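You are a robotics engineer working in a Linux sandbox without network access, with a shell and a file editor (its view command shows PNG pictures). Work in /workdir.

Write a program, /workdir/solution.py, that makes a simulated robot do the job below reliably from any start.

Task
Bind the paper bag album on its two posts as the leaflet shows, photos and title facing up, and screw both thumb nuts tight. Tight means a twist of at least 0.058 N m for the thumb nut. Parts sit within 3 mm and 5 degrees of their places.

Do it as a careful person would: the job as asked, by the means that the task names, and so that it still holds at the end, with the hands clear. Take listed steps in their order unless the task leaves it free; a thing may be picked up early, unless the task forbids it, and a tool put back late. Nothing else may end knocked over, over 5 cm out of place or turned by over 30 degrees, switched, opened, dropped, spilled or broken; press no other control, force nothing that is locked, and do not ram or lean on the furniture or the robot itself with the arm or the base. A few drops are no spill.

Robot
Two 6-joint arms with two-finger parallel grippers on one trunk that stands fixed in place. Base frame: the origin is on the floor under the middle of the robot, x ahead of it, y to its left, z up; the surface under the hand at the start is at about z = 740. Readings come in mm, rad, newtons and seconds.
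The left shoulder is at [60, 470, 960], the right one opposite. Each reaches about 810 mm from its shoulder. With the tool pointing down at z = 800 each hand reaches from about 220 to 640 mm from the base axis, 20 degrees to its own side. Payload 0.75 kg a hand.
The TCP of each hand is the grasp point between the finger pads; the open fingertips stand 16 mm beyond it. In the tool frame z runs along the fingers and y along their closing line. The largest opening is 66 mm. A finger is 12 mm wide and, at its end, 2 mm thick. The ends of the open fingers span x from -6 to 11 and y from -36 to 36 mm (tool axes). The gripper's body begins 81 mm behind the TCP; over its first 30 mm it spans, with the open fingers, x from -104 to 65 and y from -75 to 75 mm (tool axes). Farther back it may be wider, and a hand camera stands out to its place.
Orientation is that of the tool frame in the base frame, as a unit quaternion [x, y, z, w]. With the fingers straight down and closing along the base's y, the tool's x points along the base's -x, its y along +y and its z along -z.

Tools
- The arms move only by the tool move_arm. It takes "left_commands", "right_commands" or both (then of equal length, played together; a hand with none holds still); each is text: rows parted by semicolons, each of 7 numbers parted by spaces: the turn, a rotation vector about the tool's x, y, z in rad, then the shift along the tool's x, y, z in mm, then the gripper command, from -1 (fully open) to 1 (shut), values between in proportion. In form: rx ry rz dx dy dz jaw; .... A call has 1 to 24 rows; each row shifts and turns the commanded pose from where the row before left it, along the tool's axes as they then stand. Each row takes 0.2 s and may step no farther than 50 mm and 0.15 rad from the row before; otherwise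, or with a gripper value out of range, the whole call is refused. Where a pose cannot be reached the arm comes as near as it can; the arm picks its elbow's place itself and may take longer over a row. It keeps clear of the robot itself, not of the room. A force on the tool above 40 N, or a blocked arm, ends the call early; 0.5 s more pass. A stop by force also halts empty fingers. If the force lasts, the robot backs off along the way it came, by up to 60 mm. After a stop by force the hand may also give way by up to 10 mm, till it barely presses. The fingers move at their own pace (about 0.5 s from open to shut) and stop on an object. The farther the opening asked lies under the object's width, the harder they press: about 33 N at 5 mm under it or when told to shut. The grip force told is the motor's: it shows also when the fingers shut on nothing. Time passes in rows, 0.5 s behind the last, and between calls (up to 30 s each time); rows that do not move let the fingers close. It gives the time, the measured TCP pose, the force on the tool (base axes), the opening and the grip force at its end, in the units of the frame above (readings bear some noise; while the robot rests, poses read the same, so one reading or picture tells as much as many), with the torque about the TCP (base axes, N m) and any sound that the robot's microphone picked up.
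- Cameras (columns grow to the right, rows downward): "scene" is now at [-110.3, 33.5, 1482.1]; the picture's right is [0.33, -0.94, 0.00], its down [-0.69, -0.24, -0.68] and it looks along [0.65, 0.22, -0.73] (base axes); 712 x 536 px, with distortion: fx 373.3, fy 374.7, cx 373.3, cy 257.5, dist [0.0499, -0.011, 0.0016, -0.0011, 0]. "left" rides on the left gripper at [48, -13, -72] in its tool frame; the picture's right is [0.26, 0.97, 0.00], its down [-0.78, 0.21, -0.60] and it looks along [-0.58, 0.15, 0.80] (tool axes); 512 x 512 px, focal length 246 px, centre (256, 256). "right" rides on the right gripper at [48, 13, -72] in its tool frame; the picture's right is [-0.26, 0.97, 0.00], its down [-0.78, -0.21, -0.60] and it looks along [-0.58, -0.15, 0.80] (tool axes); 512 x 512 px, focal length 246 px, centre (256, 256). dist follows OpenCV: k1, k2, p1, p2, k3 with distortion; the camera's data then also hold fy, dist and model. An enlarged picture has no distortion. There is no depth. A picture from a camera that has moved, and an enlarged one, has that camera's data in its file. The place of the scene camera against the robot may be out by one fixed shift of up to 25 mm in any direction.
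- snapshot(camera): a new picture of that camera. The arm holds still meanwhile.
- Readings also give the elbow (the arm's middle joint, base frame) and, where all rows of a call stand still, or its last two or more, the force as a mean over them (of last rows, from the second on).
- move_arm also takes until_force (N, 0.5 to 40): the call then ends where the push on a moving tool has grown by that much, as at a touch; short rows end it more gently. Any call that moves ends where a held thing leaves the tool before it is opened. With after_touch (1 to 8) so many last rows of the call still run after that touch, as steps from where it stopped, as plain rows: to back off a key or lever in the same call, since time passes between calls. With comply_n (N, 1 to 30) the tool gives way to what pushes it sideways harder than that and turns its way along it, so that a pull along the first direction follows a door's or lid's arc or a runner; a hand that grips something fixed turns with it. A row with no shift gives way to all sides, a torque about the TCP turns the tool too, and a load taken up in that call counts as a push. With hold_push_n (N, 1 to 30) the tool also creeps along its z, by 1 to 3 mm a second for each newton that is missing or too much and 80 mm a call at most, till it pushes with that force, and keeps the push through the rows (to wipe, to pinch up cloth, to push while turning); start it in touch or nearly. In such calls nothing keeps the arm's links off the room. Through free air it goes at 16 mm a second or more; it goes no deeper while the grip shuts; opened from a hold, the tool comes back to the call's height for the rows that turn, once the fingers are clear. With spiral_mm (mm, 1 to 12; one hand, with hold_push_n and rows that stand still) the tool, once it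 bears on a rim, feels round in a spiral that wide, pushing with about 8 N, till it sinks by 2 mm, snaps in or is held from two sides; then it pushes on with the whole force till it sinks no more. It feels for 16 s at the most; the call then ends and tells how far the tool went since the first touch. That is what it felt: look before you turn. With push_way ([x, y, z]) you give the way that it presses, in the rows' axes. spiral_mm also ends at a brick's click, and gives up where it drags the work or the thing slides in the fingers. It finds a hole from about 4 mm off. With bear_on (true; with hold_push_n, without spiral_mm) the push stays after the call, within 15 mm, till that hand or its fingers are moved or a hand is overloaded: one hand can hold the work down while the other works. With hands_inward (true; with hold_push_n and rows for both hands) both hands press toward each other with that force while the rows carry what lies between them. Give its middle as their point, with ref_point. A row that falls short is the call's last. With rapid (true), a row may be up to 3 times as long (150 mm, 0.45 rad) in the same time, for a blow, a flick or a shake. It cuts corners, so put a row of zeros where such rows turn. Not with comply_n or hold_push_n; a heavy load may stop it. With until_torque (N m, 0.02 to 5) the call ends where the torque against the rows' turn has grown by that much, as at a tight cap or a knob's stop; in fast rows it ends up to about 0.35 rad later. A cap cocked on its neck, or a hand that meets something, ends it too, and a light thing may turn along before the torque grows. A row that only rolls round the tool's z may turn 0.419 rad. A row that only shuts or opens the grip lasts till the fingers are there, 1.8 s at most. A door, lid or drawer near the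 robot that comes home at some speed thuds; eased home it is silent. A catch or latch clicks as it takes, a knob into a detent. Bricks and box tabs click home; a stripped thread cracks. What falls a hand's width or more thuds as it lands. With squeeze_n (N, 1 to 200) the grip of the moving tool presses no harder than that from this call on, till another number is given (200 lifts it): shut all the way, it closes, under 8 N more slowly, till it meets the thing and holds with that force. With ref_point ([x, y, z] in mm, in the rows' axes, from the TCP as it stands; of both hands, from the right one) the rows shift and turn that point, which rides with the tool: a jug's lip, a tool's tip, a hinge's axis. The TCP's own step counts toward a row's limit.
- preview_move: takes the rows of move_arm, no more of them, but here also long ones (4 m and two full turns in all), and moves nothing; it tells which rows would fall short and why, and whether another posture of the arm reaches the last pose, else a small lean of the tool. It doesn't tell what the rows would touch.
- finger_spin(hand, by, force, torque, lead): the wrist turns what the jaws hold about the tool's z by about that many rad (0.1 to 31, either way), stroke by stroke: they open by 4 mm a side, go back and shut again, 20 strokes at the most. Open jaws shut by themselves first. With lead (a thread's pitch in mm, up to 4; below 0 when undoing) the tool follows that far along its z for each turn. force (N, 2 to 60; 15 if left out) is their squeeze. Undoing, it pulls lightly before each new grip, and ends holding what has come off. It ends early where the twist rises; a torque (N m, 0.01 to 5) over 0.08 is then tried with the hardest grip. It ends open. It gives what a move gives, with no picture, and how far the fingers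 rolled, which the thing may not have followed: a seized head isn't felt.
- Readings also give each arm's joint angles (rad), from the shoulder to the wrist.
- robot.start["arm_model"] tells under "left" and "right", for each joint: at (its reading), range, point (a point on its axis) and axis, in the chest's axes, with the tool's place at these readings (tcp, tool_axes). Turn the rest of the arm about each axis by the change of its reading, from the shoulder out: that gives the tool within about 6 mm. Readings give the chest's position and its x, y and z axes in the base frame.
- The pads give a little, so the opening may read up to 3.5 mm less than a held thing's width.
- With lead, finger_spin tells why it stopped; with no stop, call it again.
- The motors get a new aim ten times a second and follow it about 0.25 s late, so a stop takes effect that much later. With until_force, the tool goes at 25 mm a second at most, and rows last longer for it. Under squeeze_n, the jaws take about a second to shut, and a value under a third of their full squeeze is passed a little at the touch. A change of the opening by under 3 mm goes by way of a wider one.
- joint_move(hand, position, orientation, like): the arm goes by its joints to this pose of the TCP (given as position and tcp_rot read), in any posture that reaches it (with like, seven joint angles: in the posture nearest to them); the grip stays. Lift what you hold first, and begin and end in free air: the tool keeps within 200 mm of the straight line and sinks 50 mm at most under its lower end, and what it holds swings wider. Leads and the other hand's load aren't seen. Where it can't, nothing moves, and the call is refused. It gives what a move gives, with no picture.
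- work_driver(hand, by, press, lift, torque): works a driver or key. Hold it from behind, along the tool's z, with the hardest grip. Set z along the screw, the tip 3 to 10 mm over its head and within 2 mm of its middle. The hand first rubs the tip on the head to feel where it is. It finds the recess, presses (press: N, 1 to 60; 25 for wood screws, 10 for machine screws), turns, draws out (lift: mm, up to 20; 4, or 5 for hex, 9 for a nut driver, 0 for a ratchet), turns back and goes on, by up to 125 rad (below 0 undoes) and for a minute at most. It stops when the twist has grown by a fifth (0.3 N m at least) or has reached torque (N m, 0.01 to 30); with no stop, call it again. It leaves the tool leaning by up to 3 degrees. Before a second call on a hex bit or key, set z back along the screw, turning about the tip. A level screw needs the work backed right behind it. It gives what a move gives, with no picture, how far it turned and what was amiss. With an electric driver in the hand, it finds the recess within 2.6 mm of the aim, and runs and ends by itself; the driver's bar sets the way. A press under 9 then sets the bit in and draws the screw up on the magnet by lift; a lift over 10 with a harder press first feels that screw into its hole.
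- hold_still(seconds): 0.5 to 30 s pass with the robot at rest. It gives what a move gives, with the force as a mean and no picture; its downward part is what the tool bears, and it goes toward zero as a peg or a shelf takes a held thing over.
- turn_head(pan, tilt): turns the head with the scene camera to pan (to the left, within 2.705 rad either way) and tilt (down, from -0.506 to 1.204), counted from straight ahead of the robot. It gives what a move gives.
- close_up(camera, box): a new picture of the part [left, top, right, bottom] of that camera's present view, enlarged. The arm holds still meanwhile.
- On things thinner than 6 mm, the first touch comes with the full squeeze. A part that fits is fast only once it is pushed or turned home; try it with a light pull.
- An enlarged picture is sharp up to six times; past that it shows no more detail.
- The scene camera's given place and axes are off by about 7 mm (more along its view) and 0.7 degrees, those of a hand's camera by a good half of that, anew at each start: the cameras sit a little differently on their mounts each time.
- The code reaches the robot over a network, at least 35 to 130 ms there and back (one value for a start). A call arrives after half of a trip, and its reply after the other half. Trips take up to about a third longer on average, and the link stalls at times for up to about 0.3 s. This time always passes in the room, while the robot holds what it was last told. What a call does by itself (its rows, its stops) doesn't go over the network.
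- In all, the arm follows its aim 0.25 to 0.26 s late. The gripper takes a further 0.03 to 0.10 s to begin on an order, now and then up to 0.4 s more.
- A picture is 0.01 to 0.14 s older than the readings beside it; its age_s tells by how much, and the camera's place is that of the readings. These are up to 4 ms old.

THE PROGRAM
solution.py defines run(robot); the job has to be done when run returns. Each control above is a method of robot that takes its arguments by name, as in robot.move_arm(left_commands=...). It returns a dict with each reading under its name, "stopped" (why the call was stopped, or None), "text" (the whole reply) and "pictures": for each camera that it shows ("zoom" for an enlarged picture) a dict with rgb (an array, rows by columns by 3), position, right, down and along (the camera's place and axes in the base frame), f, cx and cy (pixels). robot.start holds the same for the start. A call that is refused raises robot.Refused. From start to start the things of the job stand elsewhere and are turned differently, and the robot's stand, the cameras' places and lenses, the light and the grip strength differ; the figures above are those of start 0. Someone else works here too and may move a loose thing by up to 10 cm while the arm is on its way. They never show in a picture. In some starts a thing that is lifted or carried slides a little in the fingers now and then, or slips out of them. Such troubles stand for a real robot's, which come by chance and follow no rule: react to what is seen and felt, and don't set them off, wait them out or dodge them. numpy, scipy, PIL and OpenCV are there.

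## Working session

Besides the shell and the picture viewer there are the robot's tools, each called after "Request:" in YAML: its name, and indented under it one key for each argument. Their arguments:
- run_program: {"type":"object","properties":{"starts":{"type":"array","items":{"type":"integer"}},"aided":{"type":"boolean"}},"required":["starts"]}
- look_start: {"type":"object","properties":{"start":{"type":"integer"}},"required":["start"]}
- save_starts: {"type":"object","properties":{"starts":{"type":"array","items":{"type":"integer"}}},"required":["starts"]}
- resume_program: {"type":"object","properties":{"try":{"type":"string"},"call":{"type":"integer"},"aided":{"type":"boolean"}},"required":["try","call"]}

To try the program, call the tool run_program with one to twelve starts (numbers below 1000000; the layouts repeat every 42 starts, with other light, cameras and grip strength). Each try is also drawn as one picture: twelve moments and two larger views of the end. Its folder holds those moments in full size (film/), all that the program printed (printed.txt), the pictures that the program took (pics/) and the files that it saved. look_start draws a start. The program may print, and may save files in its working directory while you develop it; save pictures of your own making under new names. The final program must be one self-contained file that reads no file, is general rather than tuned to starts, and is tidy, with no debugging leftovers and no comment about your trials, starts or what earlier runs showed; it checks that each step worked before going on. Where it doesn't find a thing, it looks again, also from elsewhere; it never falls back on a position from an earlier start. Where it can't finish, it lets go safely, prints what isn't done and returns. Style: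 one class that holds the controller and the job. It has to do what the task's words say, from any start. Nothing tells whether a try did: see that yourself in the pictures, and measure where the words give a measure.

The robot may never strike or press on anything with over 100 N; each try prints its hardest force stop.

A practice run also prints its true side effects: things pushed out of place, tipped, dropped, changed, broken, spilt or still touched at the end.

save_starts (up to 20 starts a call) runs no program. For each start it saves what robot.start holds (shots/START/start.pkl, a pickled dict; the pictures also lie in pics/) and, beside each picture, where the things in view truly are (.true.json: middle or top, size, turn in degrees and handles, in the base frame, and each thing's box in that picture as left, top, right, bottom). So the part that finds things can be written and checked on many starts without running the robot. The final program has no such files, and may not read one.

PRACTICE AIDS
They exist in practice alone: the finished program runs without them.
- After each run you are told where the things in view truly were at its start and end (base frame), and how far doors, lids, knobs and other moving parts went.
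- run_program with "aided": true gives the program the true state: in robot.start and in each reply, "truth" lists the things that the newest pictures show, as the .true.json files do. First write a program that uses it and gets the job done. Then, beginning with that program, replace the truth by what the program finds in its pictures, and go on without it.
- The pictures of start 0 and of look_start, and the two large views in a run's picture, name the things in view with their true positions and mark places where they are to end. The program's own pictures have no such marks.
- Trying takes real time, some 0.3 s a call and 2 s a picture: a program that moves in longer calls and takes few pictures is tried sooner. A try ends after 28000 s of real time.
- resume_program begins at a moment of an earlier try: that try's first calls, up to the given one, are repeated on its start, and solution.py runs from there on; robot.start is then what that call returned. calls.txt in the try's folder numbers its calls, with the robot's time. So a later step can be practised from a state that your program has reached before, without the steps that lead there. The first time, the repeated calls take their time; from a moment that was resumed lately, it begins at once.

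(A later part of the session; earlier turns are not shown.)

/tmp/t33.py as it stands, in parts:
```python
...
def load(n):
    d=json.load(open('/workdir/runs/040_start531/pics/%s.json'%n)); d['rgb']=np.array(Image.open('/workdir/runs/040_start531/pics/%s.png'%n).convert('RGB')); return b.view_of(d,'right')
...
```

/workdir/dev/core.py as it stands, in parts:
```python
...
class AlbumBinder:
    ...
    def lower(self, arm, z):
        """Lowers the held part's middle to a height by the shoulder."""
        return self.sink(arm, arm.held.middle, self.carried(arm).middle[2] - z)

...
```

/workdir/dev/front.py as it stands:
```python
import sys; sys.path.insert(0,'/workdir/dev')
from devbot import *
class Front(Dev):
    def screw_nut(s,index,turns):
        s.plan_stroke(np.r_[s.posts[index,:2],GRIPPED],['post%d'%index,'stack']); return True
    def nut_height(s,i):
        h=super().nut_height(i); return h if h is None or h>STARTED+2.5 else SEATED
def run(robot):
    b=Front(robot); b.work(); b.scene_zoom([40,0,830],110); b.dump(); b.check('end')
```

```bash
cd /workdir; python3 - <<'E'
import pickle,numpy as np
from scipy.spatial.transform import Rotation
np.set_printoptions(precision=1,suppress=True,linewidth=200)
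for s,rng in ((548,range(286,294)),(565,range(333,341)),(566,range(349,356))):
  L=pickle.load(open('/workdir/runs/041_start%d/log.pkl'%s,'rb'))
  for l in L:
    if l[0] in rng and 'right_position' in l[3]:
        r=l[3]; tr=[t for t in r.get('truth',[]) if 'floral' in t.get('name','')] if isinstance(r.get('truth'),list) else ''
        print(s,l[0],l[1],np.array(r['right_position']),r['right_grip_width'],np.array(r['right_ft_force']),[{k:v for k,v in t.items() if k not in('name','box','size')} for t in tr])
E
```

```text
548 286 move_arm [394.6  99.3 871.6] 2.6 [ 2.2  4.7 -2.7] [{'centre': [455.0, 132.0, 869.0], 'yaw': -90.0, 'tilt': 9, 'foot_top_z': [857.0, 881.0]}]
548 287 move_arm [393.5  97.5 858.7] 2.6 [-1.6 -4.3  3.9] [{'centre': [454.0, 130.0, 856.0], 'yaw': -90.0, 'tilt': 10, 'foot_top_z': [843.0, 868.0]}]
548 288 move_arm [395.5  98.1 856.5] 2.6 [-2.7 -7.3  4. ] [{'centre': [456.0, 131.0, 854.0], 'yaw': -90.0, 'tilt': 9, 'foot_top_z': [842.0, 866.0]}]
548 290 move_arm [395.7  98.2 856.5] 13.6 [-0.9 -0.4  1.4] [{'centre': [456.0, 131.0, 848.0], 'yaw': -90.0, 'tilt': 9, 'foot_top_z': [837.0, 859.0]}]
548 291 move_arm [377.1  64.5 859.4] 13.4 [ 2.5  7.7 -4.9] [{'centre': [459.0, 127.0, 846.0], 'yaw': -87.0, 'tilt': 6, 'foot_top_z': [836.0, 855.0]}]
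565 333 move_arm [443.4 -45.6 872.2] 2.3 [-0.5 -0.2 -1.5] [{'centre': [507.0, -19.0, 869.0], 'yaw': -90.0, 'tilt': 8, 'foot_top_z': [858.0, 880.0]}]
565 334 move_arm [442.5 -46.9 860.9] 2.3 [-0.5 -2.9  2.9] [{'centre': [506.0, -21.0, 857.0], 'yaw': -90.0, 'tilt': 8, 'foot_top_z': [844.0, 870.0]}]
565 335 move_arm [441.2 -45.5 856.2] 2.3 [-2.5 -5.6  4.9] [{'centre': [505.0, -19.0, 853.0], 'yaw': -90.0, 'tilt': 8, 'foot_top_z': [842.0, 864.0]}]
565 338 move_arm [440.8 -44.2 856.8] 14.4 [-2.9 -3.6  2.6] [{'centre': [505.0, -20.0, 848.0], 'yaw': -91.0, 'tilt': 9, 'foot_top_z': [837.0, 860.0]}]
565 339 move_arm [421.5 -77.6 861.2] 14.3 [ 1.8  5.8 -6.3] [{'centre': [508.0, -23.0, 846.0], 'yaw': -87.0, 'tilt': 6, 'foot_top_z': [836.0, 855.0]}]
566 349 move_arm [440.5 -32.3 878.2] 2.2 [-1.1 -2.8 -0.7] [{'centre': [506.0, -19.0, 867.0], 'yaw': -89.0, 'tilt': 9, 'foot_top_z': [854.0, 879.0]}]
566 350 move_arm [439.5 -33.3 868.5] 2.2 [-0.7  0.3  3.6] [{'centre': [505.0, -20.0, 856.0], 'yaw': -89.0, 'tilt': 10, 'foot_top_z': [842.0, 870.0]}]
566 351 move_arm [439.3 -32.5 863.3] 2.2 [-1.5 -4.1  4.2] [{'centre': [506.0, -20.0, 852.0], 'yaw': -90.0, 'tilt': 8, 'foot_top_z': [841.0, 864.0]}]
566 353 move_arm [439.3 -32.6 864. ] 14.4 [-2.5 -4.9  2.8] [{'centre': [505.0, -20.0, 847.0], 'yaw': -90.0, 'tilt': 8, 'foot_top_z': [837.0, 857.0]}]
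566 354 move_arm [420.5 -67.3 866.8] 14.4 [ 2.1  5.1 -6.6] [{'centre': [503.0, -20.0, 847.0], 'yaw': -91.0, 'tilt': 7, 'foot_top_z': [837.0, 857.0]}]
```

View /tmp/m.png

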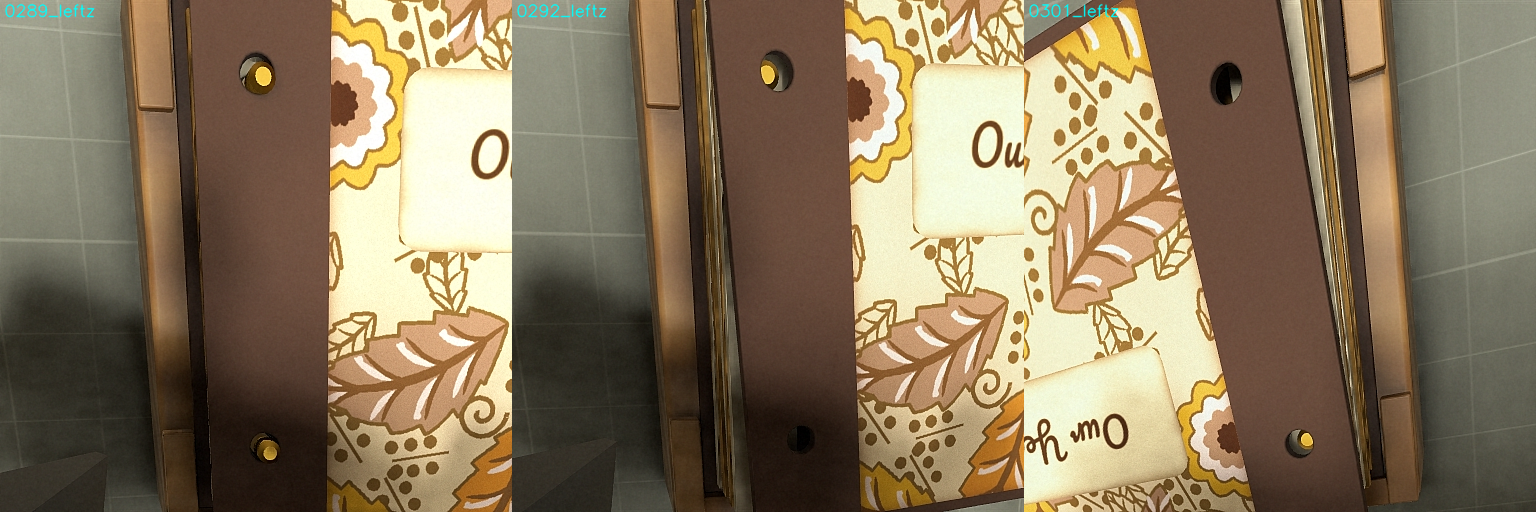

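```bash
cd /workdir; python3 - <<'E'
import pickle,numpy as np
L=pickle.load(open('/workdir/runs/041_start548/log.pkl','rb'))
for l in L:
    t=[t for t in l[3].get('truth',[]) if 'page' in t.get('name','')] if isinstance(l[3].get('truth'),list) else []
    if t: print({k:v for k,v in t[0].items() if k!='box'}); break
E
grep -H "slipped out" runs/0*/out.txt | grep TROUBLE | cut -c1-190; ls runs | wc -l
```

```text
{'name': 'paper bag page', 'centre': [471.0, -105.0, 819.0], 'size': [122.0, 110.0, 8.0], 'yaw': -180.0, 'tilt': 91, 'foot_top_z': [758.0, 880.0]}
runs/033_start58/out.txt:80 TROUBLE RuntimeError('a part slipped out of the left hand') send:399 < follow:420 < glide:435 < take:1559 < carry:1592 < free_nuts:1624
runs/033_start58/out.txt:104 TROUBLE RuntimeError('a part slipped out of the left hand') send:399 < follow:420 < glide:435 < take:1559 < carry:1592 < free_nuts:1624
runs/033_start58/out.txt:126 TROUBLE RuntimeError('a part slipped out of the left hand') send:399 < follow:420 < glide:435 < take:1559 < carry:1592 < free_nuts:1624
runs/033_start64/out.txt:132 TROUBLE RuntimeError('a part slipped out of the left hand') send:399 < follow:420 < glide:435 < take:1559 < carry:1592 < fetch:1608 < bind_strip:1629
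runs/033_start64/out.txt:211 TROUBLE RuntimeError('a part slipped out of the left hand') send:399 < follow:420 < glide:435 < take:1559 < carry:1592 < fetch:1608 < bind_strip:1629
runs/033_start64/out.txt:356 TROUBLE RuntimeError('a part slipped out of the left hand') send:399 < follow:420 < travel:813 < set_nut:1672 < fasten:1765
runs/033_start69/out.txt:591 TROUBLE RuntimeError('a part slipped out of the right hand') send:399 < follow:420 < glide:435 < take:1559 < carry:1592 < fetch:1608 < bind_strip:1629
runs/034_start106/out.txt:125 TROUBLE RuntimeError('a part slipped out of the left hand') send:417 < follow:438 < glide:453 < take:1632 < carry:1665 < fetch:1682 < bind_strip:1703
runs/034_start106/out.txt:148 TROUBLE RuntimeError('a part slipped out of the left hand') send:417 < follow:438 < glide:453 < take:1632 < carry:1665 < fetch:1682 < bind_strip:1703
runs/034_start106/out.txt:229 TROUBLE RuntimeError('a part slipped out of the left hand') send:417 < follow:438 < glide:453 < take:1632 < carry:1665 < fetch:1682 < bind_strip:1703
runs/034_start106/out.txt:252 TROUBLE RuntimeError('a part slipped out of the left hand') send:417 < follow:438 < glide:453 < take:1632 < carry:1665 < fetch:1682 < bind_strip:1703
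runs/034_start106/out.txt:273 TROUBLE RuntimeError('a part slipped out of the left hand') send:417 < follow:438 < glide:453 < take:1632 < carry:1665 < fetch:1682 < bind_strip:1703
runs/034_start106/out.txt:294 TROUBLE RuntimeError('a part slipped out of the left hand') send:417 < follow:438 < glide:453 < take:1632 < carry:1665 < fetch:1682 < bind_strip:1703
runs/034_start53/out.txt:148 TROUBLE RuntimeError('a part slipped out of the right hand') send:417 < follow:438 < glide:453 < draw_sheet:1526 < bind_sheet:1570
runs/034_start61/out.txt:149 TROUBLE RuntimeError('a part slipped out of the right hand') send:417 < follow:438 < glide:453 < draw_sheet:1526 < bind_sheet:1570
runs/038_start226/out.txt:55 TROUBLE RuntimeError('a part slipped out of the left hand') send:425 < follow:446 < glide:461 < take:1667 < carry:1700 < free_nuts:1737
runs/038_start226/out.txt:81 TROUBLE RuntimeError('a part slipped out of the left hand') send:425 < follow:446 < glide:461 < take:1667 < carry:1700 < free_nuts:1737
runs/038_start226/out.txt:106 TROUBLE RuntimeError('a part slipped out of the left hand') send:425 < follow:446 < glide:461 < take:1667 < carry:1700 < free_nuts:1737
runs/038_start226/out.txt:130 TROUBLE RuntimeError('a part slipped out of the left hand') send:425 < follow:446 < glide:461 < take:1667 < carry:1700 < free_nuts:1737
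runs/038_start226/out.txt:510 TROUBLE RuntimeError('a part slipped out of the left hand') send:425 < follow:446 < travel:866 < set_nut:1833 < fasten:1947
runs/038_start276/out.txt:156 TROUBLE RuntimeError('a part slipped out of the left hand') send:425 < follow:446 < glide:461 < take:1667 < carry:1700 < free_nuts:1737
runs/038_start318/out.txt:118 TROUBLE RuntimeError('a part slipped out of the left hand') send:425 < follow:446 < travel:866 < put_down:1678 < carry:1705 < free_nuts:1737
runs/039_start402/out.txt:131 TROUBLE RuntimeError('a part slipped out of the left hand') send:425 < follow:446 < glide:461 < take:1670 < carry:1703 < free_nuts:1740
runs/039_start405/out.txt:293 TROUBLE RuntimeError('a part slipped out of the right hand') send:425 < follow:446 < glide:461 < take:1670 < carry:1703 < fetch:1722 < bind_strip:1745
runs/039_start410/out.txt:235 TROUBLE RuntimeError('a part slipped out of the left hand') send:425 < follow:446 < glide:461 < take:1670 < carry:1703 < fetch:1722 < bind_strip:1745
runs/039_start440/out.txt:228 TROUBLE RuntimeError('a part slipped out of the right hand') send:425 < follow:446 < glide:461 < take:1670 < carry:1703 < fetch:1722 < bind_strip:1745
runs/039_start440/out.txt:256 TROUBLE RuntimeError('a part slipped out of the right hand') send:425 < follow:446 < glide:461 < take:1670 < carry:1703 < fetch:1722 < bind_strip:1745
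runs/039_start444/out.txt:120 TROUBLE RuntimeError('a part slipped out of the left hand') send:425 < follow:446 < travel:866 < put_down:1681 < carry:1708 < free_nuts:1740
runs/039_start447/out.txt:286 TROUBLE RuntimeError('a part slipped out of the right hand') send:425 < follow:446 < glide:461 < take:1670 < carry:1703 < fetch:1722 < bind_strip:1745
runs/039_start482/out.txt:249 TROUBLE RuntimeError('a part slipped out of the right hand') send:425 < follow:446 < glide:461 < take:1670 < carry:1703 < fetch:1722 < bind_strip:1745
runs/039_start486/out.txt:115 TROUBLE RuntimeError('a part slipped out of the left hand') send:425 < follow:446 < glide:461 < take:1670 < carry:1703 < free_nuts:1740
150
```

```bash
cd /workdir; cp /tmp/src_040/70_sheets.py src/70_sheets.py; python3 dev/build.py; python3 - <<'E'
import pickle,numpy as np
np.set_printoptions(precision=1,suppress=True,linewidth=200)
for s,n in ((53,145),(61,147)):
  L=pickle.load(open('/workdir/runs/034_start%d/log.pkl'%s,'rb'))
  for l in L:
    if n-2<=l[0]<n+6 and 'right_position' in l[3]:
        r=l[3]; tr=[t for t in r.get('truth',[]) if 'page' in t.get('name','')] if isinstance(r.get('truth'),list) else ''
        print(s,l[0],l[1],round(r['t'],1),np.array(r['right_position']),r['right_grip_width'],r['right_gripper_force'],r['stopped'],[(t['centre'],t['yaw'],t['tilt']) for t in tr if t['centre'][1]<r['right_position'][1]+90 and abs(t['centre'][0]-r['right_position'][0])<30])
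        if 'sound' in r['text'].lower() or 'left the' in r['text']: print('   ',[x for x in r['text'].split('\n') if 'ound' in x or 'left the' in x])
E
grep -n "STEP\|TROUBLE" runs/034_start53/out.txt runs/034_start61/out.txt | cut -c1-110 | head -24
```

```text
53 143 move_arm 220.1 [462.8 -96.5 867.6] 29.8 0.1 None [([462.0, -55.0, 819.0], -180.0, 92)]
53 144 move_arm 220.9 [463.6 -97.3 866.7] 29.8 0.0 None [([462.0, -55.0, 819.0], -180.0, 92)]
53 145 move_arm 221.9 [463.3 -97.8 866.5] 6.8 22.7 None [([463.0, -55.0, 819.0], -172.0, 91)]
53 146 move_arm 223.4 [463.5 -95.9 898.6] 6.8 23.1 None [([463.0, -53.0, 851.0], 173.0, 90)]
53 147 move_arm 225.5 [ 465.1  -97.8 1010.2] 0.0 17.5 stopped in row 6 (right hand): the held thing left the tool; the commanded pose is now the measured one [([461.0, -98.0, 838.0], 94.0, 92)]
    ['stopped in row 6 (right hand): the held thing left the tool; the commanded pose is now the measured one']
53 148 joint_move 226.4 [ 465.1  -97.7 1010.2] 0.0 18.1 None [([461.0, -98.0, 838.0], 94.0, 92)]
53 150 move_arm 227.6 [ 464.7  -97.7 1010.5] 27.0 0.1 None [([461.0, -98.0, 838.0], 94.0, 92)]
61 145 move_arm 208.2 [ 458.  -298.2  862.7] 29.6 0.1 None [([462.0, -255.0, 819.0], -180.0, 92)]
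61 146 move_arm 208.9 [ 457.9 -296.9  862.7] 29.6 0.0 None [([462.0, -255.0, 819.0], -180.0, 92)]
61 147 move_arm 209.9 [ 458.4 -296.9  863.1] 6.8 26.5 None [([464.0, -255.0, 819.0], 180.0, 91)]
61 148 move_arm 211.2 [ 458.1 -297.   893. ] 6.8 25.9 None [([463.0, -255.0, 849.0], 162.0, 90)]
61 149 move_arm 213.0 [ 459.5 -296.9 1002.6] 0.6 26.3 None [([466.0, -312.0, 920.0], 95.0, 94)]
61 151 move_arm 214.5 [ 459.6 -296.9 1002.7] 26.6 0.0 None [([461.0, -292.0, 785.0], 90.0, 162)]
61 152 move_arm 218.9 [ 459.7 -296.8 1002.8] 26.6 0.0 None [([461.0, -292.0, 785.0], 90.0, 162)]
runs/034_start53/out.txt:1:0 STEP prepare (0,) t 0.0 real 0
runs/034_start53/out.txt:13:29 STEP free_nuts (0,) t 42.5 real 47
runs/034_start53/out.txt:20:39 STEP bind_sheet (0, 0) t 54.5 real 65
runs/034_start53/out.txt:38:64 STEP bind_strip (4, 0) t 92.4 real 103
runs/034_start53/out.txt:56:91 STEP bind_sheet (1, 0) t 136.5 real 150
runs/034_start53/out.txt:71:114 STEP bind_strip (3, 0) t 175.9 real 203
runs/034_start53/out.txt:89:139 STEP bind_sheet (2, 0) t 212.1 real 240
runs/034_start53/out.txt:95:148 TROUBLE RuntimeError('a part slipped out of the right hand') send:417 < follow
runs/034_start53/out.txt:98:152 STEP bind_sheet (2, 1) t 237.5 real 261
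runs/034_start53/out.txt:102:155 TROUBLE RuntimeError('a sheet was lost on its way') draw_sheet:1513 < bind_sh
runs/034_start53/out.txt:104:157 STEP bind_sheet (2, 2) t 244.5 real 267
runs/034_start53/out.txt:108:160 TROUBLE RuntimeError('a sheet was lost on its way') draw_sheet:1513 < bind_sh
runs/034_start53/out.txt:110:162 STEP bind_sheet (2, 3) t 250.6 real 274
runs/034_start53/out.txt:114:165 TROUBLE RuntimeError('a sheet was lost on its way') draw_sheet:1513 < bind_sh
runs/034_start53/out.txt:116:167 STEP bind_sheet (2, 4) t 259.9 real 283
runs/034_start53/out.txt:120:170 TROUBLE RuntimeError('a sheet was lost on its way') draw_sheet:1513 < bind_sh
runs/034_start61/out.txt:1:0 STEP prepare (0,) t 0.0 real 0
runs/034_start61/out.txt:13:27 STEP free_nuts (0,) t 38.1 real 46
runs/034_start61/out.txt:20:37 STEP bind_sheet (0, 0) t 48.5 real 60
runs/034_start61/out.txt:38:61 STEP bind_strip (4, 0) t 82.0 real 96
runs/034_start61/out.txt:58:95 STEP bind_sheet (1, 0) t 134.7 real 164
runs/034_start61/out.txt:73:116 STEP bind_strip (3, 0) t 167.8 real 197
runs/034_start61/out.txt:91:141 STEP bind_sheet (2, 0) t 200.9 real 230
runs/034_start61/out.txt:96:149 TROUBLE RuntimeError('a part slipped out of the right hand') send:417 < follow
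```

```bash
cd /workdir; grep -H "NOT THERE\|MISSED\|STOP\|SOUND\|DRAGGED\|STIRRED\|SHORT" runs/041_*/out.txt | cut -c1-170 | head -30; cat dev/devbot.py | head -103; cp dev/front.py solution.py
```

```text
runs/041_start549/out.txt:405   STIRRED [ 0.03  0.41 -0.47] 16.6
runs/041_start565/out.txt:255 STOP stopped in row 4 (left hand): the held thing left the tool; the commanded pose is now the measured one t: 381.4 | left_position: [614.7
runs/041_start565/out.txt:256   DRAGGED [ 1.39  0.59 11.43] 0.0
runs/041_start565/out.txt:258   MISSED
runs/041_start566/out.txt:270   MISSED
runs/041_start570/out.txt:128 STOP stopped in row 6 (left hand): the held thing left the tool; the commanded pose is now the measured one t: 227.3 | left_position: [567.9
runs/041_start570/out.txt:129   DRAGGED [10.44  9.25 -5.72] 0.3
runs/041_start570/out.txt:131   MISSED
runs/041_start573/out.txt:295   DRAGGED [0. 0. 0.] 21.1
runs/041_start573/out.txt:297   MISSED
runs/041_start573/out.txt:311   DRAGGED [0. 0. 0.] 20.5
runs/041_start573/out.txt:313   MISSED
import sys,pickle,os,time,traceback
from core import *
from PIL import Image
np.set_printoptions(precision=2,suppress=True,linewidth=200)
D=np.radians
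class Dev(AlbumBinder):
    def __init__(s,robot,resume=None):
        s.n=0; s.log=[]; s.truth=robot.start.get('truth'); s.out=open('out.txt','w',buffering=1)
        if resume:
            s.__dict__.update(pickle.load(open(resume,'rb'))); s.robot=robot
            if 'left_position' in robot.start: s.now=robot.start
        else: super().__init__(robot)
        s.t0=time.time()
        if s.truth and not resume: s.B=np.zeros(3); any('board' in t['name'] for t in s.truth) and s.trueB()
    quiet=loud=False; lastfit=None; limit=1500
    def say(s,*a): s.quiet or print(s.n,*a,file=s.out)
    def call(s,control,**k):
        if s.n>s.limit: s.quiet=False; s.say('GIVE UP'); s.save(); raise SystemExit
        r=super().call(control,**k); s.n+=1
        if r.get('truth'): s.truth=r['truth']
        s.log.append((s.n,control,k,{a:b for a,b in r.items() if a!='pictures'},[(a.aim,a.state) for a in s.arms]))
        if r.get('sound') or 'sound' in r['text'] or 'heard' in r['text']: s.quiet=False; s.say('SOUND',[l for l in r['text'].split('\n') if 'sound' in l or 'heard' in l])
        if r['stopped'] or 'reach' in r['text']: s.quiet=False; s.say('STOP',r['stopped'],r['text'][:200].replace('\n',' | '))
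        return r
    def keep(s,view,name):
        pickle.dump(view,open('v%04d_%s.pkl'%(s.n,name),'wb')); return view
    def look(s,arm,*a,**k):
        m=arm.misfit; p0=s.pose(arm)[0]; v=super().look(arm,*a,**k); s.say('look',arm.name,v.fixed,'%.1f'%(arm.misfit-m),s.pose(arm)[0]-p0)
        v.q=s.joints(arm); v.tool=s.pose(arm); return s.keep(v,arm.name)
    def zoom(s,arm,*a,**k):
        v=super().zoom(arm,*a,**k); v.tool=s.pose(arm); return s.keep(v,arm.name+'z')
    def check(s,name):
        pickle.dump({k:v for k,v in s.__dict__.items() if k not in('robot','out','log')},open('ck_%s.pkl'%name,'wb')); s.say('CHECK',name); s.save()
    def save(s): pickle.dump(s.log,open('log.pkl','wb'))
    def true(s,name):
        return [dict(t,at=np.array(t['centre'])-s.B) for t in s.truth if name in t['name']]
    def aided_origin(s):
        B=[t for t in s.truth if 'board' in t['name']][0]['centre']; s.B=np.array([B[0],B[1],0.])
        for a in s.arms: a.state[ORIGIN]=s.B-[1.5,0,0]; a.doubt[16,16]=a.doubt[17,17]=4
    def jump(s,arm,p,R,**k):
        q=s.solve(arm,np.array(p,float),R)
        if (q<JOINT_LOW).any() or (q>JOINT_HIGH).any(): s.say('LIMIT',p,q); return False
        return s.follow(arm,np.linspace(s.joints(arm),q,40)[1:],**k)
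    def count_squares(s,v):
        p=v.p.copy(); r=super().count_squares(v); s.say('  squares',r,(v.p-p)/25.4); return r
    def scene(s,P): return s.keep(super().scene(P),'scene')
    def see_nut(s,*a):
        x=super().see_nut(*a); s.say('  see_nut',x and (x.middle,x.axes[:,2],round(x.worth,2))); return x
    def fix_nut(s,arm,v):
        m=arm.held.middle; super().fix_nut(arm,v); s.say('  held nut',arm.held.middle-m,'rel',(s.carried(arm).middle-s.posts).ravel())
    def fix_post(s,v,i):
        m=s.posts[i].copy(); super().fix_post(v,i); s.say('  post moved',s.posts[i]-m)
    def fix_posts(s,*a):
        r=super().fix_posts(*a); s.say('  uppermost',r); return r
    def survey(s):
        super().survey(); s.say('  survey',*['%s%s'%(t.kind[0],t.middle.round().astype(int).tolist()) for t in s.loose.values()])
    def choose(s,*a,**k):
        p=super().choose(*a,**k)
        if p: s.say('  plan',p.name,p.arm.name,'%.1f'%p.cost,'final' if p.final else p.placed.middle,p.taken.middle,'tool',tool_for(p.taken,p.wide)[1][:,2],'skew %.2f'%p.skew)
        return p
    def achieve(s,step,*a):
        def logged(*a):
            s.say('STEP',step.__name__,a,'t',s.now['t'],'real %.0f'%(time.time()-s.t0))
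            try: return step(*a)
            except Exception as e:
                s.say('TROUBLE',repr(e),' < '.join('%s:%d'%(f.name,f.lineno) for f in traceback.extract_tb(e.__traceback__)[:0:-1] if 'core' in f.filename)); s.scene_zoom([0,0,790],330); s.dump(); s.save(); raise
        super().achieve(logged,*a); s.check(step.__name__+''.join(map(str,a)))
    def draw_back(s):
        try: super().draw_back()
        except Exception as e: s.say('TROUBLE in draw_back',repr(e),' < '.join('%s:%d'%(f.name,f.lineno) for f in traceback.extract_tb(e.__traceback__)[:0:-1] if 'core' in f.filename)); raise
    def dump(s):
        if s.truth: s.say('  TRUTH',*['%s%s y%d t%d;'%(t['name'].split()[-1],t['at'].astype(int).tolist(),t['yaw'],t['tilt']) for t in s.true('') if 'yaw' in t and 'leaflet' not in t['name']])
    def turn_nut(s,arm,middle,axes,hard):
        s.quiet=True
        try: t=super().turn_nut(arm,middle,axes,hard)
        finally: s.quiet=False
        s.say('  hard' if hard else '  light',t,s.slopes(arm,PAD)[1]-middle)
        return t
    def plan_stroke(s,*a):
        arm,axes=super().plan_stroke(*a); s.say('  stroke',arm.name,len(axes)*5-5,axes[0][:,2]); return arm,axes
    def nut_height(s,i):
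        h=super().nut_height(i); s.say('  nut height',h,s.lastfit)
        if s.truth: s.say('  TRUE',[(t['at'].tolist(),t['foot_top_z'],t['tilt']) for n in ('nut','back cover') for t in s.true(n) if t['at'][2]>790])
        return h
    def sightings(s,*a):
        r=super().sightings(*a); s.lastfit=r[1]; return r
    def approach(s,plan):
        s.loud=True
        try: r=super().approach(plan)
        finally: s.loud=False
        if not r: s.say('  NOT THERE'); s.dump()
        return r
    def take(s,plan):
        r=super().take(plan)
        if not r: s.say('  MISSED'); s.dump()
        return r
    def trueB(s):
        B=[t for t in s.truth if 'board' in t['name']][0]['centre']; s.B=np.array([B[0],B[1],0.])
    def state(s,arm,tag=''):
        p,R=s.pose(arm); n=arm.name
        s.say(tag,n,'t',s.now['t'],p,'z',R[:,2],'w',s.now[n+'_grip_width'],s.now[n+'_gripper_force'],'F',s.now[n+'_ft_force'])
    def scene_zoom(s,P,mm,name='scene'):
        return s.scene(np.array(P)+lattice([-mm,mm],[-mm,mm],[0])*.7)
```

Request:
run_program:
  starts: [53,61,590,591,592,594,595,597,599,600,602,603]
  aided: true

```text
start 53: the program ran to its end; ended at 517 s after 329 calls; force stops 0; side effects: none; picture: runs/042_start53/film.png
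truly, at the start (base frame, mm): paper bag page middle [521.0, -55.0, 819.0], turned -180.0 degrees; spacer strip middle [434.0, 336.0, 760.0], turned 167.0 degrees; paper bag page middle [347.0, -55.0, 819.0], turned -180.0 degrees; spacer strip middle [344.0, 308.0, 760.0], turned 71.0 degrees; paper bag page middle [463.0, -55.0, 819.0], turned -180.0 degrees; spacer strip middle [613.0, 413.0, 760.0], turned 5.0 degrees; paper bag page middle [405.0, -55.0, 819.0], turned -180.0 degrees; spacer strip middle [530.0, 311.0, 760.0], turned -2.0 degrees; floral front cover middle [582.0, -55.0, 822.0], turned -24.0 degrees; thumb nut middle [381.0, 157.0, 765.0], turned 23.0 degrees; thumb nut middle [394.0, 89.0, 765.0], turned 86.0 degrees; post-bound back cover middle [505.0, 180.0, 826.0], turned -90.0 degrees; binding project board middle [465.0, 180.0, 774.0], turned -90.0 degrees
truly, at the end (base frame, mm): paper bag page middle [505.0, 180.0, 810.0], turned -90.0 degrees; spacer strip middle [505.0, 232.0, 820.0], turned 89.0 degrees; paper bag page middle [505.0, 180.0, 818.0], turned -91.0 degrees; spacer strip middle [506.0, 233.0, 828.0], turned -90.0 degrees; paper bag page middle [504.0, 180.0, 826.0], turned -91.0 degrees; paper bag page middle [504.0, 180.0, 834.0], turned -92.0 degrees; spacer strip middle [506.0, 232.0, 812.0], turned -90.0 degrees; floral front cover middle [504.0, 180.0, 839.0], turned -92.0 degrees; thumb nut middle [470.0, 232.0, 853.0], turned 23.0 degrees; thumb nut middle [540.0, 232.0, 853.0], turned 86.0 degrees; post-bound back cover middle [505.0, 180.0, 826.0], turned -90.0 degrees

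start 61: the program ran to its end; ended at 631 s after 423 calls; force stops 0; side effects: none; picture: runs/042_start61/film.png
truly, at the start (base frame, mm): paper bag page middle [521.0, -255.0, 819.0], turned -180.0 degrees; spacer strip middle [618.0, 83.0, 760.0], turned 172.0 degrees; paper bag page middle [347.0, -255.0, 819.0], turned -180.0 degrees; spacer strip middle [520.0, 192.0, 770.0], turned -90.0 degrees; paper bag page middle [463.0, -255.0, 819.0], turned -180.0 degrees; spacer strip middle [339.0, 94.0, 760.0], turned -35.0 degrees; paper bag page middle [405.0, -255.0, 819.0], turned -180.0 degrees; spacer strip middle [416.0, 269.0, 760.0], turned 137.0 degrees; floral front cover middle [582.0, -255.0, 822.0], turned -17.0 degrees; thumb nut middle [462.0, 131.0, 765.0], turned -100.0 degrees; thumb nut middle [531.0, 244.0, 765.0], turned -126.0 degrees; post-bound back cover middle [505.0, -20.0, 826.0], turned -90.0 degrees; binding project board middle [465.0, -20.0, 774.0], turned -90.0 degrees
truly, at the end (base frame, mm): paper bag page middle [504.0, -20.0, 810.0], turned -90.0 degrees; paper bag page middle [504.0, -21.0, 818.0], turned -90.0 degrees; spacer strip middle [504.0, 31.0, 820.0], turned -91.0 degrees; paper bag page middle [504.0, -20.0, 826.0], turned -90.0 degrees; spacer strip middle [504.0, 31.0, 812.0], turned -91.0 degrees; paper bag page middle [503.0, -20.0, 834.0], turned -91.0 degrees; spacer strip middle [505.0, 31.0, 828.0], turned 90.0 degrees; floral front cover middle [503.0, -21.0, 839.0], turned -91.0 degrees; thumb nut middle [540.0, 32.0, 853.0], turned -126.0 degrees; thumb nut middle [470.0, 32.0, 853.0], turned -147.0 degrees; cloth middle [674.0, 483.0, 746.0], its own corners [[536.0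, 585.0, 743.0], [535.0, 378.0, 745.0], [825.0, 403.0, 741.0], [812.0, 541.0, 741.0]], 59% lying open

start 590: the program ran to its end; ended at 517 s after 347 calls; force stops 0; side effects: none; picture: runs/042_start590/film.png
truly, at the start (base frame, mm): paper bag page middle [471.0, -105.0, 819.0], turned -180.0 degrees; spacer strip middle [283.0, 202.0, 760.0], turned -172.0 degrees; paper bag page middle [297.0, -105.0, 819.0], turned -180.0 degrees; spacer strip middle [470.0, 342.0, 770.0], turned -90.0 degrees; paper bag page middle [413.0, -105.0, 819.0], turned -180.0 degrees; spacer strip middle [510.0, 229.0, 760.0], turned 88.0 degrees; paper bag page middle [355.0, -105.0, 819.0], turned -180.0 degrees; spacer strip middle [319.0, 429.0, 760.0], turned 92.0 degrees; floral front cover middle [532.0, -105.0, 822.0], turned -18.0 degrees; thumb nut middle [553.0, 389.0, 765.0], turned 135.0 degrees; thumb nut middle [342.0, 128.0, 765.0], turned -147.0 degrees; post-bound back cover middle [455.0, 130.0, 826.0], turned -90.0 degrees; binding project board middle [415.0, 130.0, 774.0], turned -90.0 degrees
truly, at the end (base frame, mm): paper bag page middle [455.0, 130.0, 810.0], turned -90.0 degrees; spacer strip middle [454.0, 182.0, 812.0], turned 91.0 degrees; paper bag page middle [455.0, 129.0, 818.0], turned -90.0 degrees; spacer strip middle [454.0, 182.0, 820.0], turned 90.0 degrees; paper bag page middle [454.0, 129.0, 826.0], turned -90.0 degrees; spacer strip middle [454.0, 182.0, 836.0], turned -90.0 degrees; paper bag page middle [454.0, 130.0, 834.0], turned -90.0 degrees; spacer strip middle [455.0, 182.0, 828.0], turned -91.0 degrees; floral front cover middle [453.0, 130.0, 839.0], turned -91.0 degrees; thumb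 nut middle [420.0, 182.0, 853.0], turned 113.0 degrees; thumb nut middle [490.0, 182.0, 853.0], turned 155.0 degrees; cloth middle [624.0, 633.0, 746.0], its own corners [[486.0, 735.0, 743.0], [485.0, 528.0, 745.0], [775.0, 553.0, 741.0], [762.0, 691.0, 741.0]], 59% lying open

start 591: the program ran to its end; ended at 656 s after 405 calls; force stops 0; side effects: none; picture: runs/042_start591/film.png
truly, at the start (base frame, mm): paper bag page middle [521.0, -55.0, 819.0], turned -180.0 degrees; spacer strip middle [339.0, 325.0, 760.0], turned 40.0 degrees; paper bag page middle [347.0, -55.0, 819.0], turned -180.0 degrees; spacer strip middle [370.0, 145.0, 760.0], turned -10.0 degrees; paper bag page middle [463.0, -55.0, 819.0], turned -180.0 degrees; spacer strip middle [360.0, 432.0, 760.0], turned -68.0 degrees; paper bag page middle [405.0, -55.0, 819.0], turned -180.0 degrees; spacer strip middle [461.0, 284.0, 760.0], turned 120.0 degrees; floral front cover middle [582.0, -55.0, 822.0], turned -19.0 degrees; thumb nut middle [664.0, 139.0, 747.0], turned 20.0 degrees; thumb nut middle [622.0, 293.0, 765.0], turned -141.0 degrees; post-bound back cover middle [505.0, 180.0, 826.0], turned -90.0 degrees; binding project board middle [465.0, 180.0, 774.0], turned -90.0 degrees
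truly, at the end (base frame, mm): paper bag page middle [505.0, 180.0, 810.0], turned -90.0 degrees; spacer strip middle [505.0, 232.0, 820.0], turned -90.0 degrees; paper bag page middle [506.0, 180.0, 818.0], turned -90.0 degrees; spacer strip middle [506.0, 232.0, 812.0], turned 90.0 degrees; paper bag page middle [505.0, 180.0, 826.0], turned -91.0 degrees; spacer strip middle [506.0, 231.0, 828.0], turned 90.0 degrees; paper bag page middle [504.0, 180.0, 834.0], turned -90.0 degrees; spacer strip middle [505.0, 232.0, 836.0], turned -90.0 degrees; floral front cover middle [504.0, 180.0, 839.0], turned -90.0 degrees; thumb nut middle [470.0, 232.0, 853.0], turned 68.0 degrees; thumb nut middle [540.0, 232.0, 853.0], turned -81.0 degrees; post-bound back cover middle [505.0, 180.0, 826.0], turned -90.0 degrees

start 592: the program ran to its end; ended at 500 s after 338 calls; force stops 0; side effects: none; picture: runs/042_start592/film.png
truly, at the start (base frame, mm): paper bag page middle [521.0, -255.0, 819.0], turned -180.0 degrees; spacer strip middle [388.0, -90.0, 760.0], turned -8.0 degrees; paper bag page middle [347.0, -255.0, 819.0], turned -180.0 degrees; spacer strip middle [319.0, 176.0, 760.0], turned 6.0 degrees; paper bag page middle [463.0, -255.0, 819.0], turned -180.0 degrees; spacer strip middle [377.0, 296.0, 760.0], turned 131.0 degrees; paper bag page middle [405.0, -255.0, 819.0], turned -180.0 degrees; spacer strip middle [395.0, 59.0, 760.0], turned -11.0 degrees; floral front cover middle [582.0, -255.0, 822.0], turned -20.0 degrees; thumb nut middle [457.0, -116.0, 765.0], turned -87.0 degrees; thumb nut middle [501.0, 294.0, 765.0], turned 92.0 degrees; post-bound back cover middle [505.0, -20.0, 826.0], turned -90.0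 degrees; binding project board middle [465.0, -20.0, 774.0], turned -90.0 degrees
truly, at the end (base frame, mm): paper bag page middle [505.0, -20.0, 810.0], turned -91.0 degrees; paper bag page middle [505.0, -19.0, 818.0], turned -91.0 degrees; spacer strip middle [505.0, 33.0, 820.0], turned -90.0 degrees; paper bag page middle [505.0, -19.0, 826.0], turned -91.0 degrees; spacer strip middle [506.0, 32.0, 828.0], turned 89.0 degrees; paper bag page middle [504.0, -19.0, 834.0], turned -91.0 degrees; spacer strip middle [505.0, 33.0, 812.0], turned 90.0 degrees; floral front cover middle [504.0, -20.0, 839.0], turned -91.0 degrees; thumb nut middle [470.0, 32.0, 853.0], turned -85.0 degrees; thumb nut middle [540.0, 32.0, 853.0], turned 47.0 degrees; cloth middle [674.0, 483.0, 746.0], its own corners [[536.0, 585.0, 743.0], [535.0, 378.0, 745.0], [825.0, 403.0, 741.0], [812.0, 541.0, 741.0]], 59% lying open

start 594: the program ran to its end; ended at 524 s after 361 calls; force stops 0; side effects: none; picture: runs/042_start594/film.png
truly, at the start (base frame, mm): paper bag page middle [571.0, -205.0, 819.0], turned -180.0 degrees; spacer strip middle [634.0, -86.0, 760.0], turned 131.0 degrees; paper bag page middle [397.0, -205.0, 819.0], turned -180.0 degrees; spacer strip middle [442.0, 327.0, 760.0], turned -33.0 degrees; paper bag page middle [513.0, -205.0, 819.0], turned -180.0 degrees; spacer strip middle [627.0, 167.0, 760.0], turned -87.0 degrees; paper bag page middle [455.0, -205.0, 819.0], turned -180.0 degrees; spacer strip middle [570.0, 336.0, 770.0], turned -90.0 degrees; floral front cover middle [632.0, -205.0, 822.0], turned -19.0 degrees; thumb nut middle [389.0, 244.0, 765.0], turned -2.0 degrees; thumb nut middle [525.0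, 158.0, 765.0], turned -19.0 degrees; post-bound back cover middle [555.0, 30.0, 826.0], turned -90.0 degrees; binding project board middle [515.0, 30.0, 774.0], turned -90.0 degrees
truly, at the end (base frame, mm): paper bag page middle [555.0, 30.0, 810.0], turned -90.0 degrees; spacer strip middle [556.0, 81.0, 836.0], turned -91.0 degrees; paper bag page middle [555.0, 30.0, 818.0], turned -90.0 degrees; spacer strip middle [556.0, 81.0, 812.0], turned -90.0 degrees; paper bag page middle [555.0, 30.0, 826.0], turned -91.0 degrees; spacer strip middle [555.0, 83.0, 820.0], turned -90.0 degrees; paper bag page middle [554.0, 30.0, 834.0], turned -91.0 degrees; spacer strip middle [556.0, 82.0, 828.0], turned -91.0 degrees; floral front cover middle [554.0, 30.0, 839.0], turned -91.0 degrees; thumb nut middle [590.0, 82.0, 853.0], turned -82.0 degrees; thumb nut middle [520.0, 82.0, 853.0], turned 75.0 degrees

start 595: the program ran to its end; ended at 515 s after 331 calls; force stops 1, the hardest at 40 N; side effects: none; picture: runs/042_start595/film.png
truly, at the start (base frame, mm): paper bag page middle [521.0, -105.0, 819.0], turned -180.0 degrees; spacer strip middle [520.0, 295.0, 770.0], turned -90.0 degrees; paper bag page middle [347.0, -105.0, 819.0], turned -180.0 degrees; spacer strip middle [398.0, 406.0, 760.0], turned 18.0 degrees; paper bag page middle [463.0, -105.0, 819.0], turned -180.0 degrees; spacer strip middle [380.0, 254.0, 760.0], turned -112.0 degrees; paper bag page middle [405.0, -105.0, 819.0], turned -180.0 degrees; spacer strip middle [589.0, 407.0, 760.0], turned -168.0 degrees; floral front cover middle [582.0, -105.0, 822.0], turned -23.0 degrees; thumb nut middle [318.0, 35.0, 765.0], turned -150.0 degrees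; thumb nut middle [284.0, 98.0, 747.0], turned 92.0 degrees; post-bound back cover middle [505.0, 130.0, 826.0], turned -90.0 degrees; binding project board middle [465.0, 130.0, 774.0], turned -90.0 degrees
truly, at the end (base frame, mm): paper bag page middle [505.0, 130.0, 810.0], turned -91.0 degrees; spacer strip middle [506.0, 182.0, 836.0], turned 89.0 degrees; paper bag page middle [506.0, 130.0, 818.0], turned -90.0 degrees; spacer strip middle [506.0, 182.0, 820.0], turned -91.0 degrees; paper bag page middle [505.0, 130.0, 826.0], turned -91.0 degrees; spacer strip middle [506.0, 182.0, 812.0], turned 89.0 degrees; paper bag page middle [504.0, 130.0, 834.0], turned -91.0 degrees; spacer strip middle [506.0, 182.0, 828.0], turned -91.0 degrees; floral front cover middle [505.0, 130.0, 839.0], turned -91.0 degrees; thumb nut middle [540.0, 182.0, 853.0], turned -21.0 degrees; thumb nut middle [470.0, 182.0, 853.0], turned -66.0 degrees

start 597: the program ran to its end; ended at 606 s after 392 calls; force stops 0; side effects: none; picture: runs/042_start597/film.png
truly, at the start (base frame, mm): paper bag page middle [571.0, -205.0, 819.0], turned -180.0 degrees; spacer strip middle [584.0, 327.0, 760.0], turned -9.0 degrees; paper bag page middle [397.0, -205.0, 819.0], turned -180.0 degrees; spacer strip middle [575.0, 178.0, 760.0], turned 30.0 degrees; paper bag page middle [513.0, -205.0, 819.0], turned -180.0 degrees; spacer strip middle [393.0, 158.0, 760.0], turned 178.0 degrees; paper bag page middle [455.0, -205.0, 819.0], turned -180.0 degrees; spacer strip middle [393.0, 332.0, 760.0], turned -150.0 degrees; floral front cover middle [632.0, -205.0, 822.0], turned -18.0 degrees; thumb nut middle [532.0, -70.0, 765.0], turned -135.0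 degrees; thumb nut middle [630.0, 324.0, 765.0], turned 168.0 degrees; post-bound back cover middle [555.0, 30.0, 826.0], turned -90.0 degrees; binding project board middle [515.0, 30.0, 774.0], turned -90.0 degrees
truly, at the end (base frame, mm): paper bag page middle [555.0, 31.0, 810.0], turned -90.0 degrees; spacer strip middle [555.0, 83.0, 836.0], turned 89.0 degrees; paper bag page middle [555.0, 30.0, 818.0], turned -91.0 degrees; spacer strip middle [555.0, 83.0, 820.0], turned 89.0 degrees; paper bag page middle [554.0, 31.0, 826.0], turned -91.0 degrees; spacer strip middle [555.0, 82.0, 812.0], turned 89.0 degrees; paper bag page middle [554.0, 31.0, 834.0], turned -91.0 degrees; spacer strip middle [555.0, 82.0, 828.0], turned 90.0 degrees; floral front cover middle [553.0, 31.0, 839.0], turned -91.0 degrees; thumb nut middle [520.0, 83.0, 853.0], turned -61.0 degrees; thumb nut middle [590.0, 83.0, 853.0], turned 97.0 degrees

start 599: the program ran to its end; ended at 523 s after 330 calls; force stops 0; side effects: none; picture: runs/042_start599/film.png
truly, at the start (base frame, mm): paper bag page middle [521.0, -55.0, 819.0], turned -180.0 degrees; spacer strip middle [434.0, 336.0, 760.0], turned 167.0 degrees; paper bag page middle [347.0, -55.0, 819.0], turned -180.0 degrees; spacer strip middle [344.0, 308.0, 760.0], turned 71.0 degrees; paper bag page middle [463.0, -55.0, 819.0], turned -180.0 degrees; spacer strip middle [613.0, 413.0, 760.0], turned 5.0 degrees; paper bag page middle [405.0, -55.0, 819.0], turned -180.0 degrees; spacer strip middle [530.0, 311.0, 760.0], turned -2.0 degrees; floral front cover middle [582.0, -55.0, 822.0], turned -24.0 degrees; thumb nut middle [381.0, 157.0, 765.0], turned 23.0 degrees; thumb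 nut middle [394.0, 89.0, 765.0], turned 86.0 degrees; post-bound back cover middle [505.0, 180.0, 826.0], turned -90.0 degrees; binding project board middle [465.0, 180.0, 774.0], turned -90.0 degrees
truly, at the end (base frame, mm): paper bag page middle [505.0, 180.0, 810.0], turned -90.0 degrees; spacer strip middle [506.0, 233.0, 828.0], turned 89.0 degrees; paper bag page middle [504.0, 180.0, 818.0], turned -90.0 degrees; spacer strip middle [505.0, 232.0, 820.0], turned -90.0 degrees; paper bag page middle [504.0, 180.0, 826.0], turned -91.0 degrees; spacer strip middle [504.0, 232.0, 836.0], turned 89.0 degrees; paper bag page middle [503.0, 180.0, 834.0], turned -91.0 degrees; spacer strip middle [504.0, 232.0, 812.0], turned -90.0 degrees; floral front cover middle [503.0, 181.0, 839.0], turned -91.0 degrees; thumb nut middle [470.0, 232.0, 853.0], turned 22.0 degrees; thumb nut middle [540.0, 232.0, 853.0], turned 86.0 degrees; post-bound back cover middle [505.0, 180.0, 826.0], turned -90.0 degrees

start 600: the program ran to its end; ended at 593 s after 388 calls; force stops 0; side effects: none; picture: runs/042_start600/film.png
truly, at the start (base frame, mm): paper bag page middle [521.0, -55.0, 819.0], turned -180.0 degrees; spacer strip middle [538.0, 293.0, 760.0], turned -110.0 degrees; paper bag page middle [347.0, -55.0, 819.0], turned -180.0 degrees; spacer strip middle [339.0, 162.0, 760.0], turned 41.0 degrees; paper bag page middle [463.0, -55.0, 819.0], turned -180.0 degrees; spacer strip middle [520.0, 439.0, 770.0], turned -90.0 degrees; paper bag page middle [405.0, -55.0, 819.0], turned -180.0 degrees; spacer strip middle [401.0, 476.0, 760.0], turned -85.0 degrees; floral front cover middle [582.0, -55.0, 822.0], turned -18.0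 degrees; thumb nut middle [497.0, 474.0, 765.0], turned 92.0 degrees; thumb nut middle [641.0, 269.0, 747.0], turned -55.0 degrees; post-bound back cover middle [505.0, 180.0, 826.0], turned -90.0 degrees; binding project board middle [465.0, 180.0, 774.0], turned -90.0 degrees
truly, at the end (base frame, mm): paper bag page middle [506.0, 181.0, 810.0], turned -90.0 degrees; spacer strip middle [506.0, 232.0, 836.0], turned -91.0 degrees; paper bag page middle [506.0, 180.0, 818.0], turned -90.0 degrees; spacer strip middle [506.0, 232.0, 828.0], turned -91.0 degrees; paper bag page middle [505.0, 181.0, 826.0], turned -91.0 degrees; spacer strip middle [506.0, 232.0, 820.0], turned 90.0 degrees; paper bag page middle [505.0, 180.0, 834.0], turned -91.0 degrees; spacer strip middle [506.0, 232.0, 812.0], turned 90.0 degrees; floral front cover middle [505.0, 180.0, 839.0], turned -91.0 degrees; thumb nut middle [540.0, 232.0, 853.0], turned 43.0 degrees; thumb nut middle [470.0, 232.0, 853.0], turned 123.0 degrees; post-bound back cover middle [505.0, 180.0, 826.0], turned -90.0 degrees

start 602: the program ran to its end; ended at 545 s after 356 calls; force stops 0; side effects: none; picture: runs/042_start602/film.png
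truly, at the start (base frame, mm): paper bag page middle [521.0, -305.0, 819.0], turned -180.0 degrees; spacer strip middle [593.0, -199.0, 760.0], turned 60.0 degrees; paper bag page middle [347.0, -305.0, 819.0], turned -180.0 degrees; spacer strip middle [379.0, 90.0, 760.0], turned 88.0 degrees; paper bag page middle [463.0, -305.0, 819.0], turned -180.0 degrees; spacer strip middle [381.0, -4.0, 760.0], turned -90.0 degrees; paper bag page middle [405.0, -305.0, 819.0], turned -180.0 degrees; spacer strip middle [363.0, 166.0, 760.0], turned -20.0 degrees; floral front cover middle [582.0, -305.0, 822.0], turned -21.0 degrees; thumb nut middle [362.0, -47.0, 765.0], turned -149.0 degrees; thumb nut middle [558.0, 65.0, 765.0], turned -122.0 degrees; post-bound back cover middle [505.0, -70.0, 826.0], turned -90.0 degrees; binding project board middle [465.0, -70.0, 774.0], turned -90.0 degrees
truly, at the end (base frame, mm): paper bag page middle [507.0, -71.0, 810.0], turned -89.0 degrees; spacer strip middle [506.0, -19.0, 836.0], turned -90.0 degrees; paper bag page middle [507.0, -70.0, 818.0], turned -89.0 degrees; spacer strip middle [506.0, -18.0, 828.0], turned 91.0 degrees; paper bag page middle [507.0, -71.0, 826.0], turned -90.0 degrees; spacer strip middle [506.0, -19.0, 812.0], turned -89.0 degrees; paper bag page middle [506.0, -71.0, 834.0], turned -90.0 degrees; spacer strip middle [505.0, -18.0, 820.0], turned -89.0 degrees; floral front cover middle [506.0, -71.0, 839.0], turned -90.0 degrees; thumb nut middle [541.0, -18.0, 853.0], turned -91.0 degrees; thumb nut middle [471.0, -18.0, 853.0], turned -142.0 degrees

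start 603: the program ran to its end; ended at 535 s after 362 calls; force stops 0; side effects: none; picture: runs/042_start603/film.png
truly, at the start (base frame, mm): paper bag page middle [521.0, -155.0, 819.0], turned -180.0 degrees; spacer strip middle [420.0, 246.0, 760.0], turned -14.0 degrees; paper bag page middle [347.0, -155.0, 819.0], turned -180.0 degrees; spacer strip middle [520.0, 292.0, 770.0], turned -90.0 degrees; paper bag page middle [463.0, -155.0, 819.0], turned -180.0 degrees; spacer strip middle [358.0, 261.0, 760.0], turned -8.0 degrees; paper bag page middle [405.0, -155.0, 819.0], turned -180.0 degrees; spacer strip middle [588.0, 215.0, 760.0], turned 88.0 degrees; floral front cover middle [582.0, -155.0, 822.0], turned -22.0 degrees; thumb nut middle [467.0, -31.0, 765.0], turned -134.0 degrees; thumb nut middle [376.0, 153.0, 765.0], turned 114.0 degrees; post-bound back cover middle [505.0, 80.0, 826.0], turned -90.0 degrees; binding project board middle [465.0, 80.0, 774.0], turned -90.0 degrees
truly, at the end (base frame, mm): paper bag page middle [504.0, 80.0, 810.0], turned -90.0 degrees; spacer strip middle [504.0, 133.0, 812.0], turned -90.0 degrees; paper bag page middle [505.0, 81.0, 818.0], turned -90.0 degrees; spacer strip middle [504.0, 133.0, 828.0], turned -90.0 degrees; paper bag page middle [506.0, 81.0, 826.0], turned -89.0 degrees; spacer strip middle [504.0, 132.0, 820.0], turned -90.0 degrees; paper bag page middle [504.0, 80.0, 834.0], turned -90.0 degrees; floral front cover middle [503.0, 80.0, 839.0], turned -91.0 degrees; thumb nut middle [470.0, 133.0, 853.0], turned -113.0 degrees; thumb nut middle [540.0, 133.0, 853.0], turned 112.0 degrees
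```

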